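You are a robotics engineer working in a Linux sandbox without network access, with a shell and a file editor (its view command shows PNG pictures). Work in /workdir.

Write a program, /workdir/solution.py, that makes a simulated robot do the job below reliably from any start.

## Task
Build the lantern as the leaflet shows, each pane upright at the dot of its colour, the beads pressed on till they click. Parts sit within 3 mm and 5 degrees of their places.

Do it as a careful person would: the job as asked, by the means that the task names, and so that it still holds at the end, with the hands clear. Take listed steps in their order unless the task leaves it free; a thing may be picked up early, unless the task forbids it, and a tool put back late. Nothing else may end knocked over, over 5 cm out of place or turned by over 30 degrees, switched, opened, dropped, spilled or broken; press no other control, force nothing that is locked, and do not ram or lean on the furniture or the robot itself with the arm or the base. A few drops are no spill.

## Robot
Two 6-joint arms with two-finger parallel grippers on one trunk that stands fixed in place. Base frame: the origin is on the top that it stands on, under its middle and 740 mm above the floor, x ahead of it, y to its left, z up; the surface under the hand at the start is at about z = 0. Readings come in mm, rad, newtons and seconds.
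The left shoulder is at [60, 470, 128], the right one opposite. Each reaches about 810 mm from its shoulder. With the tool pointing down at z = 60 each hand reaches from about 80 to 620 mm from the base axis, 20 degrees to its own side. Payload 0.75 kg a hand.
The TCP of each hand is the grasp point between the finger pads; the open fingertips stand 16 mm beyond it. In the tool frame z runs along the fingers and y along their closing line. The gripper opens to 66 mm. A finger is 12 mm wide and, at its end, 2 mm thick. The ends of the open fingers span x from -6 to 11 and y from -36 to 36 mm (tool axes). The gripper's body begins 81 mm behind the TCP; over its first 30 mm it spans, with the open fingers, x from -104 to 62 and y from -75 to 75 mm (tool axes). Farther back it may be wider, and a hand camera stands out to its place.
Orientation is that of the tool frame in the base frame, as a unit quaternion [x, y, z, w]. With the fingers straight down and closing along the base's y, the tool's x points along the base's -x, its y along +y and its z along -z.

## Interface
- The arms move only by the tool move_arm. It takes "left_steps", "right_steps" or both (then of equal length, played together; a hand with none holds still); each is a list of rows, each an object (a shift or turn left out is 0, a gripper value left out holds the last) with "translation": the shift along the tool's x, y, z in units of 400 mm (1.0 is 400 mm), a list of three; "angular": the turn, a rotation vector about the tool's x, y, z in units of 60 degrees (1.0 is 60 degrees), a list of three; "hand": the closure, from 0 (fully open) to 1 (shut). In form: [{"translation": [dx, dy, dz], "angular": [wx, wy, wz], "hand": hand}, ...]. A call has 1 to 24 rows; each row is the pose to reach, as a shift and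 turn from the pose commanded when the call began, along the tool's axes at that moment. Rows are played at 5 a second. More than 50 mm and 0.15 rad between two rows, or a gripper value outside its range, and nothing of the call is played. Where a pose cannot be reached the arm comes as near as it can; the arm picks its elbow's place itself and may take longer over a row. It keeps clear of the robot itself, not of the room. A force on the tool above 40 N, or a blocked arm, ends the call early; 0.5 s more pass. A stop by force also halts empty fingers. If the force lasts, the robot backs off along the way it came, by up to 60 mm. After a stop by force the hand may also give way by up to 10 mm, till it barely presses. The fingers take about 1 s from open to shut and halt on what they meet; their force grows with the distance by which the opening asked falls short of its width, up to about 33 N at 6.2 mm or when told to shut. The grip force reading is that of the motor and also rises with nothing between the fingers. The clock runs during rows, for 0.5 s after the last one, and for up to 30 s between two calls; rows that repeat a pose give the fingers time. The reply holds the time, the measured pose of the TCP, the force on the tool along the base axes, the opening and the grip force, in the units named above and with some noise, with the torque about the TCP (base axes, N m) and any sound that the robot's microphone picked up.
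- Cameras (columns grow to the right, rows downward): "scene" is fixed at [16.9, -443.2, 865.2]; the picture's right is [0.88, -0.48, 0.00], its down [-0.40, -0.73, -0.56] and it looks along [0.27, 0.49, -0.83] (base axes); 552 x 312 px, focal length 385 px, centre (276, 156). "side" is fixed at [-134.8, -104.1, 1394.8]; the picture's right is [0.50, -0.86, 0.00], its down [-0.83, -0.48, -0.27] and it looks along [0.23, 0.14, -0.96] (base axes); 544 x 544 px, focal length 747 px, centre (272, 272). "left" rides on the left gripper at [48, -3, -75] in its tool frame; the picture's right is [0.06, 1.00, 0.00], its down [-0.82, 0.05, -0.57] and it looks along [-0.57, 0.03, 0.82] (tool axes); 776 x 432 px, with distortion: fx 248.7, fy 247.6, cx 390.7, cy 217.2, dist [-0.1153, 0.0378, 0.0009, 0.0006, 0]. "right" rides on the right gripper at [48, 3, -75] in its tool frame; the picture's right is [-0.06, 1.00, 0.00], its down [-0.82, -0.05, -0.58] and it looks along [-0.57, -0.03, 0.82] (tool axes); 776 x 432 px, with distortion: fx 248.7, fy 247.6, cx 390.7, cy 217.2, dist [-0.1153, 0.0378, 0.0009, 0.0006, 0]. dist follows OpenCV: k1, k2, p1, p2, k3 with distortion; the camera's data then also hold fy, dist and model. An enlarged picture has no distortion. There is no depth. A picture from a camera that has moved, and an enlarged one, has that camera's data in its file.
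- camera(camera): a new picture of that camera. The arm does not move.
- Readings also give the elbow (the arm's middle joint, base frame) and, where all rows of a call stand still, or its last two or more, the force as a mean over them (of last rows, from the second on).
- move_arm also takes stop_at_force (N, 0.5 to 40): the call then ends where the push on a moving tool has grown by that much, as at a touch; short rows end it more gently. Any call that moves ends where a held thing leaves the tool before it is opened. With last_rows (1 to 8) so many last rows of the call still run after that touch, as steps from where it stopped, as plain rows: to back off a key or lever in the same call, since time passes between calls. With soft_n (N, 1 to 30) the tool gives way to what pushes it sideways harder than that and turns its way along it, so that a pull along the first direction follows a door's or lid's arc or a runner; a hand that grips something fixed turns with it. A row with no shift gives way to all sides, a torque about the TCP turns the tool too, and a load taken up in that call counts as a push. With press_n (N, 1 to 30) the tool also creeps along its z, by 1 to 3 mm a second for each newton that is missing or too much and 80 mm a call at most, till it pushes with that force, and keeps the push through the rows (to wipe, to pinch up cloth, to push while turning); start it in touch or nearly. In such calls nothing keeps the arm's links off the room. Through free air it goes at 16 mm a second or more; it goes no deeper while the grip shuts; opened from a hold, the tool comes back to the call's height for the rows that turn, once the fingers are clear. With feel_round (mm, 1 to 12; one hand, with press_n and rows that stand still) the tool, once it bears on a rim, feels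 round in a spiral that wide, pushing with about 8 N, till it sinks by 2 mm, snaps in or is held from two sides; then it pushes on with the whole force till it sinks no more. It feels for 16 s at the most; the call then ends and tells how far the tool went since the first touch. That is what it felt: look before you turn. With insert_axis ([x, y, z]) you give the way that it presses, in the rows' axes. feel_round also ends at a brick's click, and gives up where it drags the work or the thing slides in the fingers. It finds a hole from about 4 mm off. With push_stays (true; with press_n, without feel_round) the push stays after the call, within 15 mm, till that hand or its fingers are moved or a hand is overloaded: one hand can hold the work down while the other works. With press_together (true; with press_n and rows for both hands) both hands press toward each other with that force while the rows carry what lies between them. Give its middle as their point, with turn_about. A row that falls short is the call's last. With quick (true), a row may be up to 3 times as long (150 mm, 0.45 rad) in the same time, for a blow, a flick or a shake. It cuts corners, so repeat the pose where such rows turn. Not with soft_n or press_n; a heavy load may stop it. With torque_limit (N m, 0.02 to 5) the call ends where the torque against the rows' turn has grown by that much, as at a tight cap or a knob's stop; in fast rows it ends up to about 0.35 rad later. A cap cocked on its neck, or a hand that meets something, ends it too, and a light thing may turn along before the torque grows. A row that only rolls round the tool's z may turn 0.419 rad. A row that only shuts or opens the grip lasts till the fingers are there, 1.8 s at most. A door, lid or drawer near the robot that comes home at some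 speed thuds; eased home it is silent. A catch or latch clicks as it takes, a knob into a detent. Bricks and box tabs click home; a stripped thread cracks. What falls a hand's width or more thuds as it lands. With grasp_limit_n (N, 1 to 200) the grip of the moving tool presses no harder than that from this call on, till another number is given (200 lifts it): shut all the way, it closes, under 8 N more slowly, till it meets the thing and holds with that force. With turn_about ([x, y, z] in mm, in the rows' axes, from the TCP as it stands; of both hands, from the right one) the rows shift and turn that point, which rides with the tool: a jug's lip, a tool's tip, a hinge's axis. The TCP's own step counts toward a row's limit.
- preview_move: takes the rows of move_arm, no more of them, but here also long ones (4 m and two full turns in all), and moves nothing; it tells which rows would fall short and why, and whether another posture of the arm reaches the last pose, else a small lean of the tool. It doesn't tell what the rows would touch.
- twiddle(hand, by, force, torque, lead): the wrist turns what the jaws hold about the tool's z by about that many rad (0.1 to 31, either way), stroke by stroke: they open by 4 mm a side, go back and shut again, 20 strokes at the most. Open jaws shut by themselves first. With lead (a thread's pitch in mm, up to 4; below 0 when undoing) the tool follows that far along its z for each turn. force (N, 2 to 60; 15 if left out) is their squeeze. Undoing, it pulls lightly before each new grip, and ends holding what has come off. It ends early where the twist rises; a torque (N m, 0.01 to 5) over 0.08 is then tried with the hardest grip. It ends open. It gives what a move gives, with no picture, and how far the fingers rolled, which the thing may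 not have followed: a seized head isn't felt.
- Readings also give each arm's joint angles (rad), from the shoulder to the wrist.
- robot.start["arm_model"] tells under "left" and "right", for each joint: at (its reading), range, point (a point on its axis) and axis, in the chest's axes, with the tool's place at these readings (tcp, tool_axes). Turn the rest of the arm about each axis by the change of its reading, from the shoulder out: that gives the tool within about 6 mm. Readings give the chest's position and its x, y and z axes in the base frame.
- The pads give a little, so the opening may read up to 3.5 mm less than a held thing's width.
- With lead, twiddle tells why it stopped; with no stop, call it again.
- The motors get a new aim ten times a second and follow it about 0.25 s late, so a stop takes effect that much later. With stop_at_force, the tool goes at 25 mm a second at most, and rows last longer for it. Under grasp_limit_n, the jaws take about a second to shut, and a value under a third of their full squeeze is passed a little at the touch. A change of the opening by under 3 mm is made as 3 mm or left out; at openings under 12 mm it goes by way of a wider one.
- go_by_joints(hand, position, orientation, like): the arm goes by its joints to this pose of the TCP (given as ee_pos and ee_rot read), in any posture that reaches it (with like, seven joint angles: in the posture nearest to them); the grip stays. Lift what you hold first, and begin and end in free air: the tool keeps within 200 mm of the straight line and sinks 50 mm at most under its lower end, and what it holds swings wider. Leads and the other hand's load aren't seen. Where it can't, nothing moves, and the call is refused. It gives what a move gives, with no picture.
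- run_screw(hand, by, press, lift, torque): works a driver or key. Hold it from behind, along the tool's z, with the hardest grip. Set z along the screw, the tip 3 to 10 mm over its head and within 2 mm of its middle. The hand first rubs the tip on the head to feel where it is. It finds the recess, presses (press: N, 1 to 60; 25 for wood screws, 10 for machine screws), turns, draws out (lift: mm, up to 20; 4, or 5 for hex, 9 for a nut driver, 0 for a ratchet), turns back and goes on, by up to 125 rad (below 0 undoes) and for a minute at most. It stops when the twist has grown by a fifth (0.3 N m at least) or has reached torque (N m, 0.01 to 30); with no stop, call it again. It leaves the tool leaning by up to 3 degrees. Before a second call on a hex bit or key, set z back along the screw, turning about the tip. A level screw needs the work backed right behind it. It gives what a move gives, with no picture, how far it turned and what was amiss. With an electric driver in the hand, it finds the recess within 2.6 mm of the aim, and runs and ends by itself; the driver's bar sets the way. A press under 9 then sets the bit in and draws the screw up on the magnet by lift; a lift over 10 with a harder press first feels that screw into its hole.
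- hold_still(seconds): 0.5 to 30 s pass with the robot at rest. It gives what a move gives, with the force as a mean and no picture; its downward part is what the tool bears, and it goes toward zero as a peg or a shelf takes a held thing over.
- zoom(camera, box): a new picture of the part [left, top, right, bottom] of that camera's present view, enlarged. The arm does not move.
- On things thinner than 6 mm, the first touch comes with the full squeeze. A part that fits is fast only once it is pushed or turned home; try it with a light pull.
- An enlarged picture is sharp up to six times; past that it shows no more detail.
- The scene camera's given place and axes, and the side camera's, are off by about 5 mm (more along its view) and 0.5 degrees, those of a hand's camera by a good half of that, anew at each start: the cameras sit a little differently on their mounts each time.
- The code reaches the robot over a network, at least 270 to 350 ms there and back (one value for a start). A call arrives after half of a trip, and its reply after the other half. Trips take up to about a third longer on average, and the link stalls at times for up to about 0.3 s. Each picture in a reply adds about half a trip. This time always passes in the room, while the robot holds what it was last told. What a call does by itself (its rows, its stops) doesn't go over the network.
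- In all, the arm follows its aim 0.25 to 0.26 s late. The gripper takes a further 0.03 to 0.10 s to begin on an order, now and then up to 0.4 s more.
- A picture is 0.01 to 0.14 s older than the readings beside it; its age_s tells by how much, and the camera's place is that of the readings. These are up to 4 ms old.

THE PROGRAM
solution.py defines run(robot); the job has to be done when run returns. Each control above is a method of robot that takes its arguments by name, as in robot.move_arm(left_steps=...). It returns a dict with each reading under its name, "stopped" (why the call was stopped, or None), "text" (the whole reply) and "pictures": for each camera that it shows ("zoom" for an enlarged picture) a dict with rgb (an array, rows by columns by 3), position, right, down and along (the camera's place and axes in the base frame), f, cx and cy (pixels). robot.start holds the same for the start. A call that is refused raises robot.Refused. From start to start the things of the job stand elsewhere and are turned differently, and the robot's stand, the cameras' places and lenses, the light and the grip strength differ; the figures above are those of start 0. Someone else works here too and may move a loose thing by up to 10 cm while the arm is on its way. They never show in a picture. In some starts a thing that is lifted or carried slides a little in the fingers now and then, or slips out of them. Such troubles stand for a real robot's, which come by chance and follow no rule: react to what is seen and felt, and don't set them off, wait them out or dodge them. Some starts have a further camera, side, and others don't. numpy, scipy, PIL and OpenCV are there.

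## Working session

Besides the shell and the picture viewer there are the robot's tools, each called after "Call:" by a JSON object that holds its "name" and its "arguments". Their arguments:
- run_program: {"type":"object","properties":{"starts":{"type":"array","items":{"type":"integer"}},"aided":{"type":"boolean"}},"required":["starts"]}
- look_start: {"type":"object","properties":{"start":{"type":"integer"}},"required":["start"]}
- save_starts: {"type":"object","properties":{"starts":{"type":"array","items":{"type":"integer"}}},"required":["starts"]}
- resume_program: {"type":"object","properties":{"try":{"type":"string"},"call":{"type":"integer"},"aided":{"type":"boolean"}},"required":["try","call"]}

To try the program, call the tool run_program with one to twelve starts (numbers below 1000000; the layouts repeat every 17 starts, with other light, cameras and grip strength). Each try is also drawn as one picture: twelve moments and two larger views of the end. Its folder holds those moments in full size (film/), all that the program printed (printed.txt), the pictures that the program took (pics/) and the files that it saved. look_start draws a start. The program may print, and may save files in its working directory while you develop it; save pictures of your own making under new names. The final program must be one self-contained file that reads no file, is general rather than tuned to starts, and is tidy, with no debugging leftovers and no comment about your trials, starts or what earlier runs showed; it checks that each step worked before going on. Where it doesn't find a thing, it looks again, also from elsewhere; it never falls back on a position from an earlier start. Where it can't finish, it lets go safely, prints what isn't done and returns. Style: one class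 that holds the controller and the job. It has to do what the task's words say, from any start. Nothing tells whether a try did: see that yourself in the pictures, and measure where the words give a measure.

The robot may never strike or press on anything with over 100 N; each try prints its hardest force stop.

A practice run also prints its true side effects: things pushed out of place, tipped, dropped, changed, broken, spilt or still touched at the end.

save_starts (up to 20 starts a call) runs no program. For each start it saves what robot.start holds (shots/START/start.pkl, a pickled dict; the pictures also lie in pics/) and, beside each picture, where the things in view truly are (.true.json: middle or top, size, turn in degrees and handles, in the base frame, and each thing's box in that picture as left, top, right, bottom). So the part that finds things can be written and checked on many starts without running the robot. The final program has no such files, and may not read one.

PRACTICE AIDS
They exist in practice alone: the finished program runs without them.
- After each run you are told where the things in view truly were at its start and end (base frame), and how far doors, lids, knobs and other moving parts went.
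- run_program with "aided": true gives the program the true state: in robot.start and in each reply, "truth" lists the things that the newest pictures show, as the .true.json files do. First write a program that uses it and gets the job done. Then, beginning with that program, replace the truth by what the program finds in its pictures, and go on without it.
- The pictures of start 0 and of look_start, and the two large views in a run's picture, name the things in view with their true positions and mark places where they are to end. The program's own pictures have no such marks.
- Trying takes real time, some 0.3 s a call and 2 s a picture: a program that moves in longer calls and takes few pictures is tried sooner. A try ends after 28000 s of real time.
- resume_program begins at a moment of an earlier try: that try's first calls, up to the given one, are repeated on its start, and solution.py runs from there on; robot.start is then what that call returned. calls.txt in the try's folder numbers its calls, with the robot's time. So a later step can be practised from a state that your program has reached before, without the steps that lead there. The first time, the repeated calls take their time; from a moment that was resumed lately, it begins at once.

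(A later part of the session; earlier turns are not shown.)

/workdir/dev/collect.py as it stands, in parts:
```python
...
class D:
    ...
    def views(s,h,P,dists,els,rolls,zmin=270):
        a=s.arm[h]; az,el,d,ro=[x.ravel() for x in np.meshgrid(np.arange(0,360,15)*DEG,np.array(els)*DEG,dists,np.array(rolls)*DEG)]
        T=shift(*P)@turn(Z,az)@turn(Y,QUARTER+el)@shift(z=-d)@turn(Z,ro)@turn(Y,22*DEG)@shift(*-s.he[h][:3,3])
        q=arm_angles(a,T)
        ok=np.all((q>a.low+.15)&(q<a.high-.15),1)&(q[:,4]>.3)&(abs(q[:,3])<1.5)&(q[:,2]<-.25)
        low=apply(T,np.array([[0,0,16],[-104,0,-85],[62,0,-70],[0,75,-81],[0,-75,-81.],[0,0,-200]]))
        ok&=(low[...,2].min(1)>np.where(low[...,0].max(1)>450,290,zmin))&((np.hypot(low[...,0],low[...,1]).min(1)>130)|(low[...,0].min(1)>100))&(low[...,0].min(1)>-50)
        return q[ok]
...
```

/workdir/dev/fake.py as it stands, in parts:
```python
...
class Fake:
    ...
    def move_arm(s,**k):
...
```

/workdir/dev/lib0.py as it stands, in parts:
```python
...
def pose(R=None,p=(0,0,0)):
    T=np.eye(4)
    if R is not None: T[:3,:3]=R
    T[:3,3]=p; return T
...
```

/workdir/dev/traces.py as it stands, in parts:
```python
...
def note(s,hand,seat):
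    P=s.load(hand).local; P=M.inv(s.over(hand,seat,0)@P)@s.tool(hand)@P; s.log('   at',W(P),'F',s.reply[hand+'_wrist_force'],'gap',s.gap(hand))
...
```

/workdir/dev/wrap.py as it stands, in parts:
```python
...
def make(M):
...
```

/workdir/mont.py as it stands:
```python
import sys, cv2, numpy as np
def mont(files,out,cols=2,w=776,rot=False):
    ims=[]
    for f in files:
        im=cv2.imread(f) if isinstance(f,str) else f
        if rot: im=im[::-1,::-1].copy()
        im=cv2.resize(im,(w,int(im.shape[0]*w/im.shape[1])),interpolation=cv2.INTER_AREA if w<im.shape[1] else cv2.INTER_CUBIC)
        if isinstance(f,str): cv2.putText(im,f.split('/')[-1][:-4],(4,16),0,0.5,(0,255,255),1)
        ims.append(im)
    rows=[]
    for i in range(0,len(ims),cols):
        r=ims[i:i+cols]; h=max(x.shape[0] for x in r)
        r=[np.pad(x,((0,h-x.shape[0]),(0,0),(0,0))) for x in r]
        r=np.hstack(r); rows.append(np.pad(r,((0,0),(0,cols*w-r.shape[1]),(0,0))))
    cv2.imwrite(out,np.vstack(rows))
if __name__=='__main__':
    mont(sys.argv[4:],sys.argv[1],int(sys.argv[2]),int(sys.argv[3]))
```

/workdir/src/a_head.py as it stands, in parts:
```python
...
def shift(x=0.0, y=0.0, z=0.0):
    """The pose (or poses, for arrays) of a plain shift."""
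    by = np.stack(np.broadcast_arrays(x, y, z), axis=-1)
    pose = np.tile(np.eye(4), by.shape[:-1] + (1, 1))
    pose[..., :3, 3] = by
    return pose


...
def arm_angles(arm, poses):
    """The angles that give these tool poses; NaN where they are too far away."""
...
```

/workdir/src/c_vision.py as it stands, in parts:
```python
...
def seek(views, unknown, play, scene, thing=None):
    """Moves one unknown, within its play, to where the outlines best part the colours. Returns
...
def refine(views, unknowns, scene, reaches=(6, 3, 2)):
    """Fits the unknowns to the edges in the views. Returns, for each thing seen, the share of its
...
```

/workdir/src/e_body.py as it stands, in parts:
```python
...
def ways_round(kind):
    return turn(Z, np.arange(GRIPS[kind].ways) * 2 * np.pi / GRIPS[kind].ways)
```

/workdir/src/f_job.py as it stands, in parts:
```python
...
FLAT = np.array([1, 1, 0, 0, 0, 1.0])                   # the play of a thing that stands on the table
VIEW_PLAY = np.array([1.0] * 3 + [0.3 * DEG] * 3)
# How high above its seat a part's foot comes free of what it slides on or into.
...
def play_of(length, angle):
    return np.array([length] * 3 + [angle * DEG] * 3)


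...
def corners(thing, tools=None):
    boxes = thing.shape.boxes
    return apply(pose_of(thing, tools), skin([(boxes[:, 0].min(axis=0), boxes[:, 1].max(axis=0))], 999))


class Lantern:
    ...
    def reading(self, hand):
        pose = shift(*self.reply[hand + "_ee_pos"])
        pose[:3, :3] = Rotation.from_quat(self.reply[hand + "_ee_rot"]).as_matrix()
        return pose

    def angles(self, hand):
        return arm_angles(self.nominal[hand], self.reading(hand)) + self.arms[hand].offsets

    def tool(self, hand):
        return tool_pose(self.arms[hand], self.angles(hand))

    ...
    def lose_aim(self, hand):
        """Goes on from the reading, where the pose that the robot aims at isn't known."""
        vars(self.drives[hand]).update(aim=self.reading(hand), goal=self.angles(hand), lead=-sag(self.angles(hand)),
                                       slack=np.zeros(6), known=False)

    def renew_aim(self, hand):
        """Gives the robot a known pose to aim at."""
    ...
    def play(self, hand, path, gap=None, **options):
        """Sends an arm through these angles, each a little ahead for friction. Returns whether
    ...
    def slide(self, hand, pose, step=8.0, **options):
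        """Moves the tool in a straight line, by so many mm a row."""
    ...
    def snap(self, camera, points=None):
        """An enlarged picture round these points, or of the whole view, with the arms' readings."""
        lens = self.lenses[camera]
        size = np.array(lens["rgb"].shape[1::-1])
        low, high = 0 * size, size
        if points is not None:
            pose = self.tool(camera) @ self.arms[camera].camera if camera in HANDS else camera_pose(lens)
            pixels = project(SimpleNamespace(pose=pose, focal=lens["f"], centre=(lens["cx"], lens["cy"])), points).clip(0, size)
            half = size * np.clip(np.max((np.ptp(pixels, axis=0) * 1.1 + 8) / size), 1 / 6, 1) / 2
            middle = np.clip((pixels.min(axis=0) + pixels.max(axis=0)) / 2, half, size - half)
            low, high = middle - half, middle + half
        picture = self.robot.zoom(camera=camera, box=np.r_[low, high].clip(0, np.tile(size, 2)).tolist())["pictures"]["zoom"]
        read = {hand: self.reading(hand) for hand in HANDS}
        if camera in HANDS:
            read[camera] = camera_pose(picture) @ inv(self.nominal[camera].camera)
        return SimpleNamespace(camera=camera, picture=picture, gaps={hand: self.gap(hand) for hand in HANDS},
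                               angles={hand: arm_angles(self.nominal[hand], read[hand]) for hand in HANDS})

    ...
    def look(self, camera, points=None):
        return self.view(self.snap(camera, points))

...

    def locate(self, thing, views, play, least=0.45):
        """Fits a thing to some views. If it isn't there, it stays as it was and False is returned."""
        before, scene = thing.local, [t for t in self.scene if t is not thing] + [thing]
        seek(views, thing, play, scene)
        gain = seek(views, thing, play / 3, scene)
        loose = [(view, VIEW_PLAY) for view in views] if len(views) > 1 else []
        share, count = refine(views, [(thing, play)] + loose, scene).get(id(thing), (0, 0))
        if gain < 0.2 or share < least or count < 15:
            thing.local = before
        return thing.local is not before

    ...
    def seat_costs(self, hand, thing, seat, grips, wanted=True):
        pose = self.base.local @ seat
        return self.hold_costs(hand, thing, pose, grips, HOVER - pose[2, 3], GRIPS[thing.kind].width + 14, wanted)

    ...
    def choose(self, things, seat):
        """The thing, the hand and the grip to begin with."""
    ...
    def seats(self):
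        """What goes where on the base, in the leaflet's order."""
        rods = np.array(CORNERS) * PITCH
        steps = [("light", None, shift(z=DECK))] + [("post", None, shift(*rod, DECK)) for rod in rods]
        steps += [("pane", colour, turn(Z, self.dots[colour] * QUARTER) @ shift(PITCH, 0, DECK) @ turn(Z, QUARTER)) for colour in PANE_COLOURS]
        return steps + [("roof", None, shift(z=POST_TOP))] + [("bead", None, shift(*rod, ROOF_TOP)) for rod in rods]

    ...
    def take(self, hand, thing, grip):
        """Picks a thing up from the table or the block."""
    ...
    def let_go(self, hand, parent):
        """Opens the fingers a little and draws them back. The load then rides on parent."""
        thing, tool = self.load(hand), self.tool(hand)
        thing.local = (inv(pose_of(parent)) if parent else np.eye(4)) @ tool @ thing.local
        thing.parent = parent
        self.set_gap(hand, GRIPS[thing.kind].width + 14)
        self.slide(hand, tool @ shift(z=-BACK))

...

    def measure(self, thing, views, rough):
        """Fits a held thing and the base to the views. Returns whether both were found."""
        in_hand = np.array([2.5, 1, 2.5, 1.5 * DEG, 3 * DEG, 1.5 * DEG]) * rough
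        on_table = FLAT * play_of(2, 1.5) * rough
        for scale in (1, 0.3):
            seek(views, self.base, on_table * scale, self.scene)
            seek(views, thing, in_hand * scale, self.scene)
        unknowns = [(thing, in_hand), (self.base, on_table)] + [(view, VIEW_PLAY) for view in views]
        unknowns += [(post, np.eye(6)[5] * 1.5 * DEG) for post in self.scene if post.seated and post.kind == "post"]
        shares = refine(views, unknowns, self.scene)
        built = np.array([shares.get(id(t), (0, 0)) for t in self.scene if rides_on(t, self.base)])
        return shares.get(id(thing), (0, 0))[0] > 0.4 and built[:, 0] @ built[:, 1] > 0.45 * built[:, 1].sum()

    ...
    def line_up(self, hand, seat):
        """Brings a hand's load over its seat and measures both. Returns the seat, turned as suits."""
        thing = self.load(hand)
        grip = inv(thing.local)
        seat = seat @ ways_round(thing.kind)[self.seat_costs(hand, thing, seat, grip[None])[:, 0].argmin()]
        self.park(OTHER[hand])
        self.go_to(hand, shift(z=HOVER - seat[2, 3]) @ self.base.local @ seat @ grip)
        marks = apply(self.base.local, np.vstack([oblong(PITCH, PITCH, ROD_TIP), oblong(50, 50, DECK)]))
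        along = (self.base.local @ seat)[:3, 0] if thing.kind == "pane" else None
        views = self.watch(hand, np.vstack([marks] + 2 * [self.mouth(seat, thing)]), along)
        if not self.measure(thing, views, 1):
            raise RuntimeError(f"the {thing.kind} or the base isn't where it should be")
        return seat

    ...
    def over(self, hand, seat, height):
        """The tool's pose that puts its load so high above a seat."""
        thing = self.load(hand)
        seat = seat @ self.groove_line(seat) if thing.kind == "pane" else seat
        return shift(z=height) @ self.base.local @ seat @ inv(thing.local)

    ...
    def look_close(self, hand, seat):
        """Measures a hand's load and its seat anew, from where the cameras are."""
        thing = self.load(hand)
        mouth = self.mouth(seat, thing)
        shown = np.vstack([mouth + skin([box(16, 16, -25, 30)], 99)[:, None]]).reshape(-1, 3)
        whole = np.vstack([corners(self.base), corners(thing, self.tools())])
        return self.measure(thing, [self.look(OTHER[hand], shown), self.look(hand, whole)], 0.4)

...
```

View /workdir/m1.png

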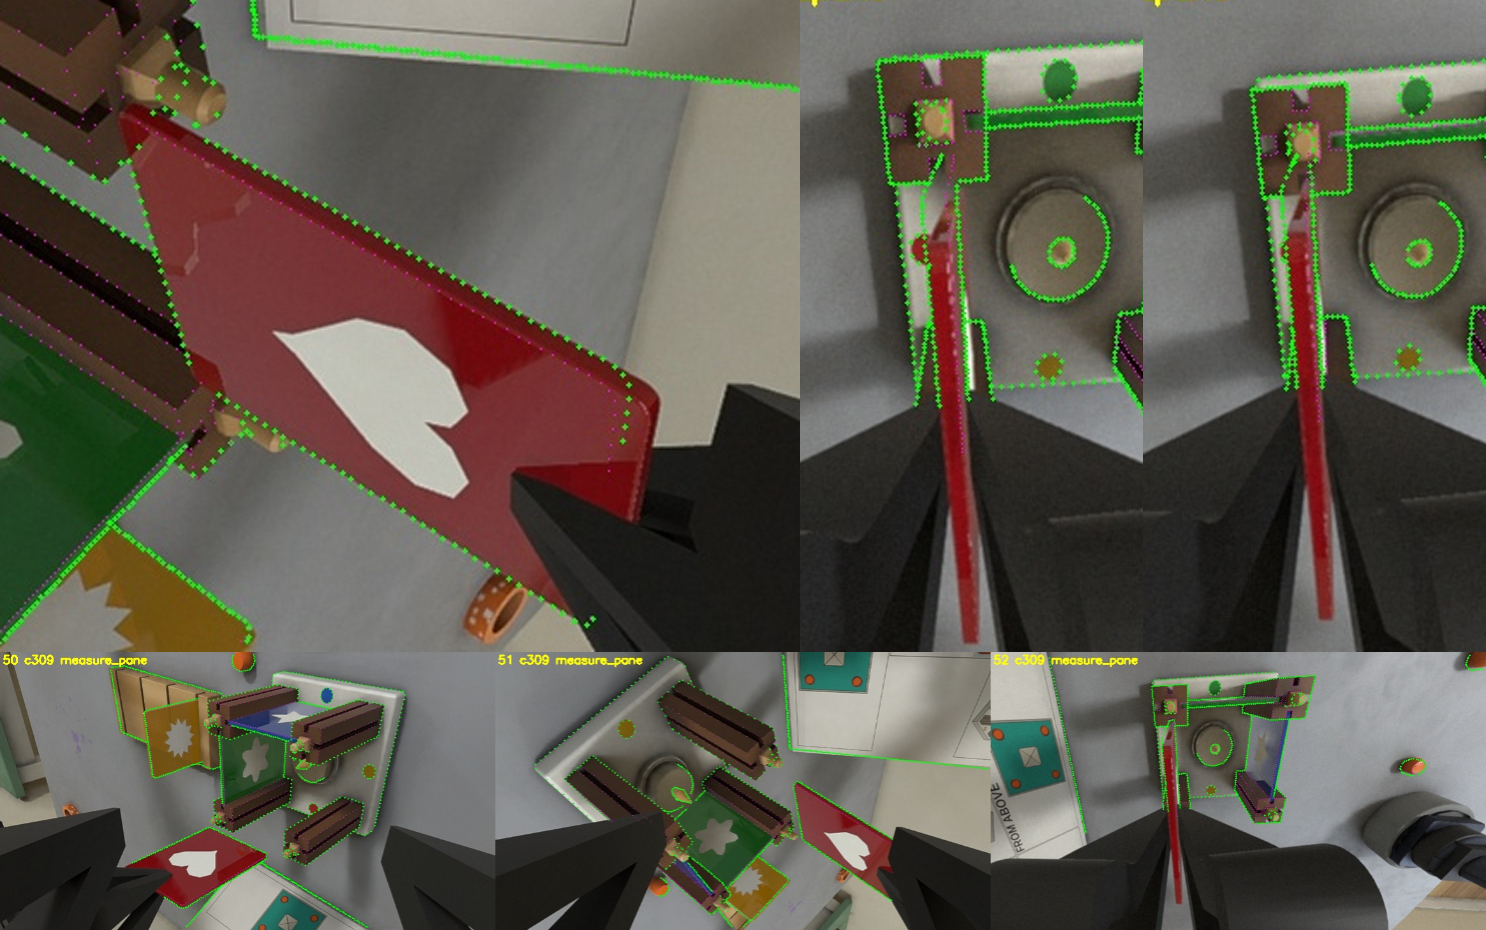

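```bash
cd /workdir && python3 - <<'E'
s=open('src/f_job.py').read()
def rep(a,b,n=1):
    global s
    assert s.count(a)>=1,a
    s=s.replace(a,b)
rep('''    def measure(self, thing, views, rough):
        """Fits a held thing and the base to the views. Returns whether both were found."""
        in_hand = np.array([2.5, 1, 2.5, 1.5 * DEG, 3 * DEG, 1.5 * DEG]) * rough
        on_table = FLAT * play_of(2, 1.5) * rough
        for scale in (1, 0.3):
            seek(views, self.base, on_table * scale, self.scene)
            seek(views, thing, in_hand * scale, self.scene)
        unknowns = [(thing, in_hand), (self.base, on_table)] + [(view, VIEW_PLAY) for view in views]
        unknowns += [(post, np.eye(6)[5] * 1.5 * DEG) for post in self.scene if post.seated and post.kind == "post"]
        shares = refine(views, unknowns, self.scene)
''','''    def measure(self, thing, views, searches=()):
        """Fits a held thing and the base to the views, after searches of these widths. Returns
        whether both were found."""
        in_hand, on_table = np.array([2.5, 1, 2.5, 1.5 * DEG, 3 * DEG, 1.5 * DEG]), FLAT * play_of(2, 1.5)
        for width in searches:
            seek(views, self.base, on_table * width, self.scene)
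            seek(views, thing, in_hand * width, self.scene)
        firm = 0.25 if searches else 0.05
        unknowns = [(thing, in_hand * firm), (self.base, on_table * firm)] + [(view, VIEW_PLAY * 2 * firm) for view in views]
        unknowns += [(post, np.eye(6)[5] * 0.5 * DEG) for post in self.scene if post.seated and post.kind == "post"]
        shares = refine(views, unknowns, self.scene, (8, 4, 2))
''')
rep("if not self.measure(thing, views, 1):","if not self.measure(thing, views, (1, 0.3)):")
rep("self.look(hand, whole)], 0.4)","self.look(hand, whole)])")
open('src/f_job.py','w').write(s)
E
cat > solution.py <<'E'
import sys; sys.path[:0]=['/workdir/src','/workdir/dev']
import f_job as M, wrap as Wr
from f_job import *
def run(robot):
    L=Wr.make(M)(robot,'/workdir/runs/015_start9/ck_0240_took_pane.pkl')
    for t in L.scene:
        if t.seated: t.local=shift(*(np.sign(t.local[:2,3])*PITCH if t.kind=='post' else (0,0)),DECK)
    for d in L.drives.values(): d.lead=np.zeros(6)
    hand='right'; seat=L.line_up(hand,L.seats()[5][2])
    for off in (5,3,2.2,-2.2,-3,-5):
        s2=seat@shift(y=off); L.log('OFFSET',off)
        L.slide(hand,L.over(hand,s2,99),4)
        for k in range(2):
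            L.play(hand,arm_angles(L.arms[hand],np.array([L.over(hand,s2,h) for h in(100,100,98,96,94,94)]))+np.outer([1,1,0,0,0,0],(0.005,0,0,0.005,0,0.008)))
            L.drives[hand].lead += .8*(arm_angles(L.arms[hand], L.over(hand, s2, 94)) - L.angles(hand))
        L.look_close(hand,seat)
        for h in (92,88,85,82,79):
            L.slide(hand,L.over(hand,s2,h),2); L.log('cmd',h); L.note(hand,seat)
        L.look_close(hand,seat); L.note(hand,seat)
        L.slide(hand,shift(z=18)@L.tool(hand),3)
E
```

```text
(no output)
```

Call:
{"name": "resume_program", "arguments": {"try": "015_start9", "call": 240}}

```text
start 9: the program ran to its end; ended at 646 s after 88 calls; force stops 0; side effects: lantern green is still touched; picture: runs/019_start9/film.png
truly, at the start (base frame, mm): lantern base middle [297.0, -87.0, 62.0], turned 96.0 degrees; battery tea light middle [68.0, 86.0, 18.0], turned -156.0 degrees; grooved post middle [436.0, 385.0, 45.0], turned 32.0 degrees; grooved post middle [300.0, 257.0, 45.0], turned 160.0 degrees; grooved post middle [262.0, 106.0, 45.0], turned -78.0 degrees; grooved post middle [89.0, -117.0, 45.0], turned 175.0 degrees; lantern pane middle [331.0, -297.0, 51.0], turned 5.0 degrees; lantern pane middle [341.0, -400.0, 51.0], turned 5.0 degrees; lantern pane middle [327.0, -250.0, 51.0], turned 5.0 degrees; lantern pane middle [336.0, -350.0, 51.0], turned 5.0 degrees; lantern roof middle [159.0, 302.0, 21.0], turned 76.0 degrees; cap bead middle [45.0, -82.0, 9.0], turned -149.0 degrees; cap bead middle [45.0, -185.0, 9.0], turned 73.0 degrees; cap bead middle [245.0, -203.0, 9.0], turned 111.0 degrees; cap bead middle [111.0, -273.0, 9.0], turned -9.0 degrees; slotted block middle [334.0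, -323.0, 11.0], turned -85.0 degrees
truly, at the end (base frame, mm): lantern base middle [297.0, -88.0, 62.0], turned 97.0 degrees; battery tea light middle [297.0, -89.0, 38.0], turned 90.0 degrees; grooved post middle [344.0, -125.0, 65.0], turned -79.0 degrees; grooved post middle [260.0, -135.0, 65.0], turned -85.0 degrees; grooved post middle [333.0, -42.0, 65.0], turned -83.0 degrees; grooved post middle [250.0, -52.0, 65.0], turned -83.0 degrees; lantern pane middle [332.0, -301.0, 51.0], turned 5.0 degrees; lantern pane middle [301.0, -133.0, 167.0], turned -173.0 degrees; lantern pane middle [327.0, -251.0, 51.0], turned 5.0 degrees; lantern pane middle [336.0, -351.0, 51.0], turned 5.0 degrees; lantern roof middle [159.0, 302.0, 21.0], turned 76.0 degrees; cap bead middle [45.0, -82.0, 9.0], turned -149.0 degrees; cap bead middle [45.0, -185.0, 9.0], turned 73.0 degrees; cap bead middle [245.0, -203.0, 9.0], turned 111.0 degrees; cap bead middle [111.0, -273.0, 9.0], turned -9.0 degrees; slotted block middle [334.0, -324.0, 11.0], turned -85.0 degrees
```

```bash
cd /workdir && dev/lg 019_start9 'at \(|NOTE|measure|OFFSET|RAISE' 135
```

```text
250 measure True part (0.2 -1.2 5.3|0.6 3.5 0.1) base (-1.1 -2.1 0|0 0 0) ba60/514 pa92/348 po89/247 po95/182 po90/174 po88/242 li72/15
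250 OFFSET 5
255 measure True part (-0.1 0 0|-0.1 0 0) base (0 -0.2 0|0 0 0) ba72/247 pa89/186 po91/190 po93/129 po89/91 po90/162 li66/102 [0.1, 0.4
256 at (0.2 4.8 93.6|0 0 0.2) F [5.9, 8.4, 2.5] gap 1.8
257 at (0.2 4.5 90.1|0.2 -0.3 0.3) F [5.8, 9.2, 6.2] gap 1.8
258 at (0.3 5.0 90.0|0.5 -0.5 0.4) F [4.8, 7.2, 8.9] gap 1.8
259 at (0.9 5.6 89.9|0.8 -0.7 0.4) F [-1.0, -0.3, 7.3] gap 1.8
260 at (1.4 6.2 89.8|1.0 -0.8 0.5) F [2.1, 5.2, 14.8] gap 1.9
262 measure True part (0.1 0 -0.1|0.3 0.6 0.1) base (0 0 0|0 0 0) ba68/264 pa97/185 po91/191 po94/118 po88/92 po77/164 li70/102 [0, 0.6
262 at (0.3 5.7 89.9|0.7 -0.2 0.3) F [2.1, 5.2, 14.8] gap 1.9
263 OFFSET 3
268 measure True part (-0.2 0 -0.1|-0.1 -0.1 0) base (-0.1 -0.1 0|0 0 0) ba73/255 pa76/184 po89/186 po94/135 po88/96 po90/162 li64/103 
269 at (-1.1 3.2 90.2|0 0.3 0.1) F [1.2, 2.0, 5.5] gap 1.8
270 at (-1.0 4.4 89.9|0.5 0 0.1) F [2.1, 3.5, 11.1] gap 1.9
271 at (-0.7 4.6 89.8|0.6 -0.1 0.1) F [1.0, 3.2, 14.9] gap 1.9
272 at (-0.2 5.1 89.7|1.2 -0.4 0) F [1.9, 5.2, 17.3] gap 1.9
273 at (0 5.6 89.7|1.5 -0.5 0) F [2.0, 3.8, 19.2] gap 1.9
275 measure True part (0.1 0 -0.1|0.3 0.4 0.1) base (0.1 0.1 0|0 0 0.1) ba68/269 pa94/193 po89/190 po82/123 po89/92 po76/162 li72/104 [
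275 at (-0.8 5.0 89.8|1.2 -0.1 -0.4) F [2.0, 3.8, 19.2] gap 1.9
276 OFFSET 2.2
281 measure True part (0 0 -0.1|-0.2 -0.1 0) base (-0.1 -0.1 0|0 0 -0.1) ba70/267 pa72/185 po90/191 po94/135 po88/93 po83/162 li70/104 
282 at (-0.7 1.1 90.4|-0.3 0 -0.3) F [-4.0, -6.5, -2.2] gap 1.8
283 at (0.3 2.3 90.0|-0.1 -0.1 -0.4) F [0.9, 2.3, 6.3] gap 1.8
284 at (0.4 3.1 90.3|0 -0.2 -0.3) F [2.3, 3.6, 10.9] gap 1.8
285 at (1.2 4.4 90.2|0.6 -0.5 0) F [3.1, 4.6, 14.3] gap 1.9
286 at (1.6 4.8 90.2|0.9 -0.8 0) F [3.4, 3.4, 16.6] gap 1.9
288 measure True part (0.2 0 0|0.2 0.6 0.1) base (0.1 0 0|0 0 0.1) ba66/266 pa96/194 po89/188 po91/126 po92/94 po76/164 li71/104 [0, 0.
288 at (0.4 4.4 90.2|0.7 -0.2 -0.1) F [3.4, 3.4, 16.6] gap 1.9
289 OFFSET -2.2
294 measure True part (-0.2 0 -0.1|-0.2 -0.1 0) base (-0.1 -0.2 0|0 0 -0.1) ba71/282 pa77/188 po91/189 po94/139 po80/100 po83/165 li68/
295 at (1.4 -2.5 91.4|0 -0.3 -0.1) F [1.4, -1.2, 1.9] gap 1.8
296 at (1.0 -2.1 86.3|-0.2 -0.3 -0.1) F [1.2, 0.8, 3.9] gap 1.8
297 at (0.5 -2.4 81.6|-0.2 -0.3 -0.1) F [1.5, 0.9, 3.4] gap 1.8
298 at (0.7 -1.8 79.4|-0.2 -0.1 0) F [-0.3, 0, 3.2] gap 1.8
299 at (0.4 -2.0 75.9|-0.3 0 0) F [1.4, 1.5, 3.7] gap 1.8
301 measure True part (0.1 0 0|-0.1 -0.1 0) base (0 0.1 0|0 0 0) ba71/285 pa76/243 po91/193 po91/136 po65/89 po84/169 li69/106 [0.1, 0.
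301 at (0.5 -2.0 75.9|-0.2 -0.1 -0.1) F [1.4, 1.5, 3.7] gap 1.8
302 OFFSET -3
307 measure True part (0 0 0.1|0 0.1 0) base (0 0 0|0 0 -0.1) ba70/286 pa75/186 po91/192 po95/140 po83/95 po85/164 li62/105 [0.2, 0.2, 
308 at (-0.1 -2.0 92.2|0.1 -0.2 0.2) F [7.2, 9.5, 3.1] gap 1.8
309 at (0.2 -1.7 90.3|0.1 -0.3 0.2) F [3.5, 5.6, 0.3] gap 1.8
310 at (0.3 -1.5 87.0|0.2 -0.3 0.1) F [3.5, 5.8, 3.5] gap 1.8
311 at (0.3 -1.7 84.6|0.2 -0.3 0.1) F [2.3, 4.5, 2.9] gap 1.8
312 at (0.3 -1.9 80.5|0.1 -0.3 0) F [-4.0, -3.8, -0.3] gap 1.8
314 measure True part (0 0 0.1|-0.1 0 0) base (-0.1 -0.1 0|0 0 0) ba71/287 pa76/257 po89/195 po94/139 po83/90 po85/166 li62/105 [0.2, 0
314 at (0.3 -1.6 80.4|0.2 -0.3 0) F [-4.0, -3.8, -0.3] gap 1.8
315 OFFSET -5
320 measure True part (-0.1 0 0.1|0 0.1 0) base (0 0 0|0 0 0) ba71/283 pa81/188 po89/188 po94/138 po85/100 po81/164 li65/101 [0.2, 0.2,
321 at (-0.5 -3.0 93.2|0.3 -0.2 0.2) F [2.5, 4.9, 3.5] gap 1.8
322 at (-0.7 -3.1 90.2|0.4 -0.1 0.2) F [4.0, 7.2, 8.4] gap 1.8
323 at (-0.4 -2.8 90.1|0.6 -0.3 0.3) F [3.4, 5.1, 12.5] gap 1.8
324 at (1.3 -2.4 89.4|1.0 -0.6 -0.1) F [4.2, 5.3, 14.8] gap 1.8
325 at (3.8 -2.2 88.4|1.5 -1.2 -0.1) F [2.5, 0.9, 13.4] gap 1.9
327 measure True part (0.2 -0.1 -0.1|0 0.2 -0.1) base (0 0.2 0|0 0 0) ba72/284 pa48/178 po88/194 po90/143 po79/98 po74/166 li63/100 [0.
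327 at (3.4 -2.4 88.5|1.5 -1.0 0) F [2.5, 0.9, 13.4] gap 1.9
```

```bash
cd /workdir && python3 mont.py m1.png 3 520 runs/018_start9/v03[234]* runs/019_start9/v03[234]*; head -252 runs/018_start9/calls.txt | tail -13 | tr '\n' ' '; echo; head -252 runs/019_start9/calls.txt | tail -13 | tr '\n' ' '
```

```text
240 511.6 s move_arm 241 514.0 s move_arm 242 519.6 s move_arm 243 523.5 s move_arm 244 529.2 s move_arm 245 530.2 s move_arm 246 530.5 s zoom 247 536.3 s move_arm 248 537.5 s move_arm 249 537.8 s zoom 250 538.2 s zoom 251 541.3 s move_arm 252 541.6 s zoom 
240 511.6 s move_arm 241 513.9 s move_arm 242 519.5 s move_arm 243 523.5 s move_arm 244 529.2 s move_arm 245 530.2 s move_arm 246 530.5 s zoom 247 536.3 s move_arm 248 537.5 s move_arm 249 537.8 s zoom 250 538.2 s zoom 251 541.1 s move_arm 252 543.1 s move_arm 
```

View /workdir/m1.png

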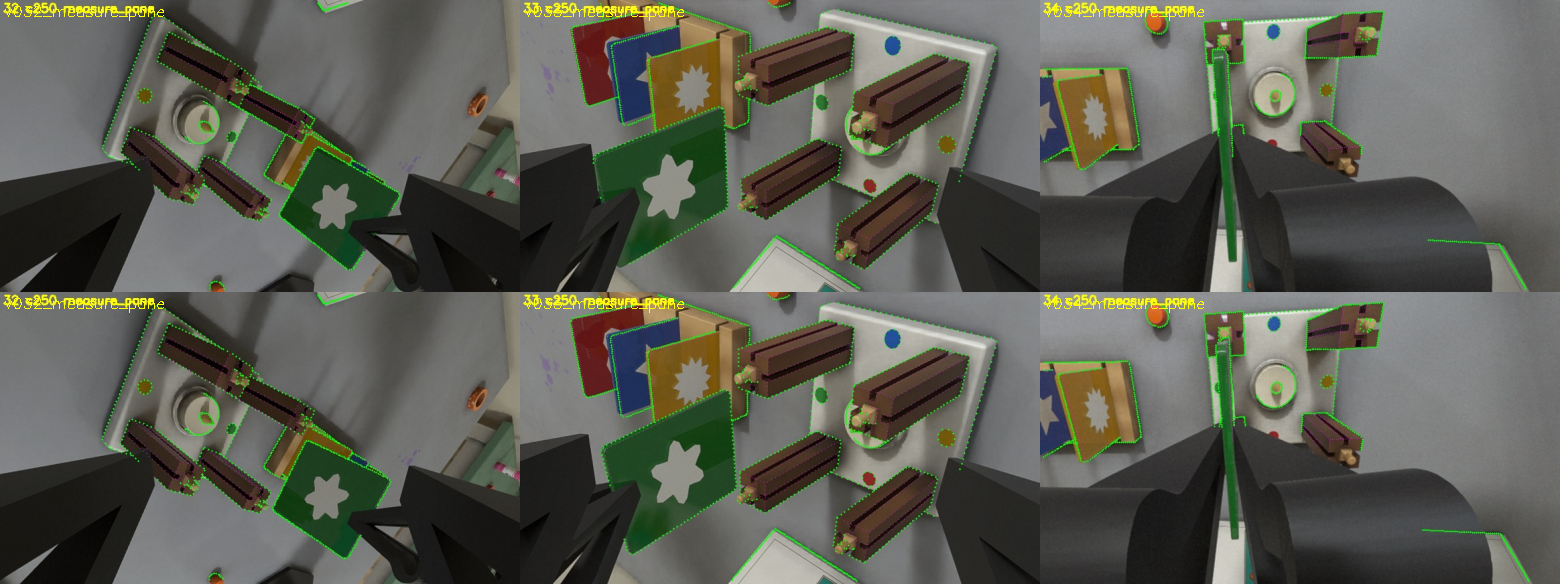

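```bash
cd /workdir && python3 mont.py m1.png 2 776 runs/018_start9/v076* runs/018_start9/v067* runs/018_start9/v073* runs/018_start9/v075*
```

```text
(no output)
```

View /workdir/m1.png

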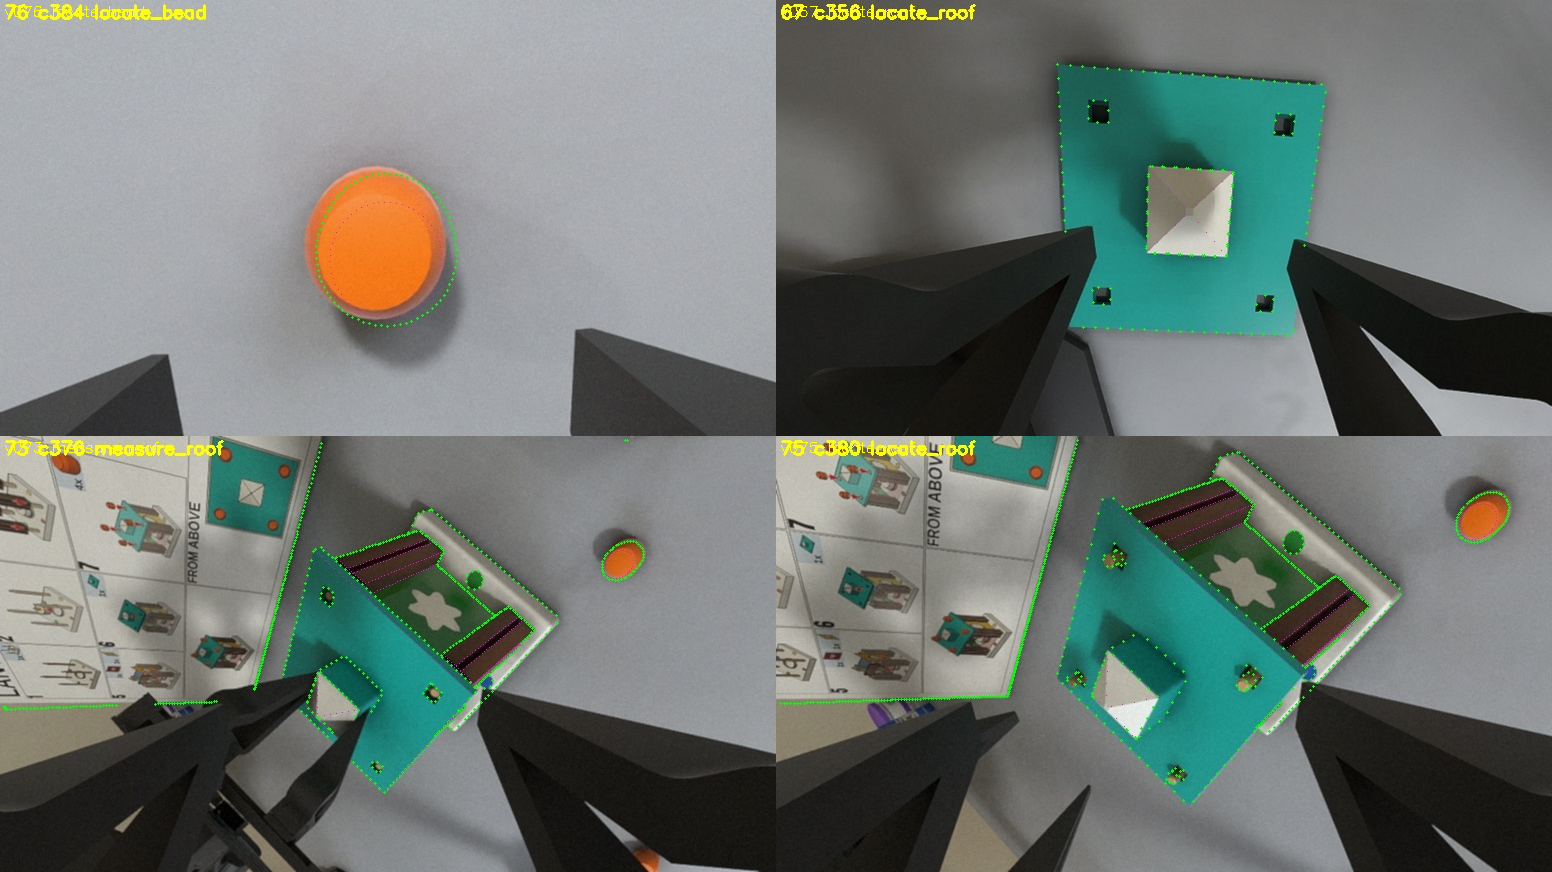

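```bash
cd /workdir && python3 - <<'E'
s=open('src/f_job.py').read()
def rep(a,b,n=1):
    global s
    assert s.count(a)>=1,a
    s=s.replace(a,b)
rep('''            half = size * np.clip(np.max((np.ptp(pixels, axis=0) * 1.1 + 8) / size), 1 / 6, 1) / 2
''','''            least = max(1 / 6, lens["f"] / FINEST / np.linalg.norm(points.mean(axis=0) - pose[:3, 3]))
            half = size * np.clip(np.max((np.ptp(pixels, axis=0) * 1.1 + 8) / size), min(least, 1), 1) / 2
''')
rep("VIEW_PLAY =","FINEST = 3.5        # pixels to a mm, at most, in an enlarged picture\nVIEW_PLAY =")
rep("def locate(self, thing, views, play, least=0.45)","def locate(self, thing, views, play, least=0.3)")
rep("refine(views, [(thing, play)] + loose, scene)","refine(views, [(thing, play / 3)] + loose, scene)")
open('src/f_job.py','w').write(s)
E
cat > solution.py <<'E'
import sys; sys.path[:0]=['/workdir/src','/workdir/dev']
import f_job as M, wrap as Wr
from f_job import *
def run(robot):
    L=Wr.make(M)(robot,'/workdir/runs/018_start9/ck_0380_fit_roof.pkl')
    L.scene=[t for t in L.scene if t.colour!='red']
    for n,(kind,colour,seat) in enumerate(L.seats()[10:]):
        thing,hand,grip=L.choose([t for t in L.scene if t.kind=='bead' and not t.seated],seat)
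        L.take(hand,thing,grip)
        try: seat=L.line_up(hand,seat)
        except RuntimeError: seat=seat@ways_round('bead')[L.seat_costs(hand,thing,seat,inv(thing.local)[None])[:,0].argmin()]
        def hover(s2):
            L.slide(hand,L.over(hand,s2,17),4)
            for k in range(2):
                L.play(hand,arm_angles(L.arms[hand],np.array([L.over(hand,s2,h) for h in(18,18,16,14,12,12)]))+np.outer([1,1,0,0,0,0],(0.005,0,0,0.005,0,0.008)))
                L.drives[hand].lead += .8*(arm_angles(L.arms[hand], L.over(hand, s2, 12)) - L.angles(hand))
        for off in ([],[3.5,2.5],[-3],[-2])[n]:
            s2=seat@shift(y=off); L.log('OFFSET',off); hover(s2); L.look_close(hand,seat)
            for h in (9,5,1,-3): L.slide(hand,L.over(hand,s2,h),2); L.note(hand,seat)
        L.log('OFFSET 0'); hover(seat); L.look_close(hand,seat)
        if n<2:
            for h in range(9,-28,-3):
                L.slide(hand,L.over(hand,seat,h),2); L.note(hand,seat)
                if 'click' in L.reply['text'] or L.reply['stopped']: break
        else:
            for h in (8,4,0): L.slide(hand,L.over(hand,seat,h),2); L.note(hand,seat)
            for f in (10,20,30):
                t0=L.reply['time']; L.reply=L.robot.move_arm(**{hand+'_steps':[{}]*8},press_n=f,insert_axis=(-L.reading(hand)[2,:3]).tolist()); L.note(hand,seat); L.log('press',f,L.reply['time']-t0)
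                if 'click' in L.reply['text'] or L.reply['stopped']: break
            L.lose_aim(hand)
        L.look_close(hand,seat); L.note(hand,seat)
        if n<2: L.slide(hand,L.over(hand,seat,0),3)
        else: L.renew_aim(hand)
        L.note(hand,seat)
        L.let_go(hand,L.base); thing.local=seat; thing.seated=True
        L.locate(thing, [L.look(OTHER[hand], corners(thing))], play_of(1.5, 2)); thing.local=seat
E
```

```text
(no output)
```

Call:
{"name": "resume_program", "arguments": {"try": "018_start9", "call": 380}}

```text
start 9: the program ran to its end; ended at 1228 s after 196 calls; force stops 1, the hardest at 41 N; side effects: none; picture: runs/020_start9/film.png
truly, at the start (base frame, mm): lantern base middle [297.0, -87.0, 62.0], turned 96.0 degrees; battery tea light middle [68.0, 86.0, 18.0], turned -156.0 degrees; grooved post middle [436.0, 385.0, 45.0], turned 32.0 degrees; grooved post middle [300.0, 257.0, 45.0], turned 160.0 degrees; grooved post middle [262.0, 106.0, 45.0], turned -78.0 degrees; grooved post middle [89.0, -117.0, 45.0], turned 175.0 degrees; lantern pane middle [331.0, -297.0, 51.0], turned 5.0 degrees; lantern pane middle [341.0, -400.0, 51.0], turned 5.0 degrees; lantern pane middle [327.0, -250.0, 51.0], turned 5.0 degrees; lantern pane middle [336.0, -350.0, 51.0], turned 5.0 degrees; lantern roof middle [159.0, 302.0, 21.0], turned 76.0 degrees; cap bead middle [45.0, -82.0, 9.0], turned -149.0 degrees; cap bead middle [45.0, -185.0, 9.0], turned 73.0 degrees; cap bead middle [245.0, -203.0, 9.0], turned 111.0 degrees; cap bead middle [111.0, -273.0, 9.0], turned -9.0 degrees; slotted block middle [334.0, -323.0, 11.0], turned -85.0 degrees
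truly, at the end (base frame, mm): lantern base middle [280.0, -78.0, 62.0], turned 117.0 degrees; battery tea light middle [280.0, -79.0, 38.0], turned 112.0 degrees; grooved post middle [337.0, -96.0, 65.0], turned -67.0 degrees; grooved post middle [262.0, -134.0, 65.0], turned -63.0 degrees; grooved post middle [298.0, -21.0, 65.0], turned -64.0 degrees; grooved post middle [223.0, -60.0, 65.0], turned -63.0 degrees; lantern pane middle [242.0, -97.0, 65.0], turned 118.0 degrees; lantern pane middle [299.0, -115.0, 65.0], turned -153.0 degrees; lantern pane middle [292.0, -64.0, 61.0], turned -176.0 degrees; lantern pane middle [279.0, -77.0, 60.0], turned 28.0 degrees; lantern roof middle [346.0, -34.0, 78.0], turned 26.0 degrees; cap bead middle [360.0, -124.0, 9.0], turned -121.0 degrees; cap bead middle [357.0, 81.0, 9.0], turned -46.0 degrees; cap bead middle [215.0, -188.0, 9.0], turned 54.0 degrees; cap bead middle [194.0, 217.0, 9.0], turned -101.0 degrees; slotted block middle [334.0, -327.0, 11.0], turned -85.0 degrees
```

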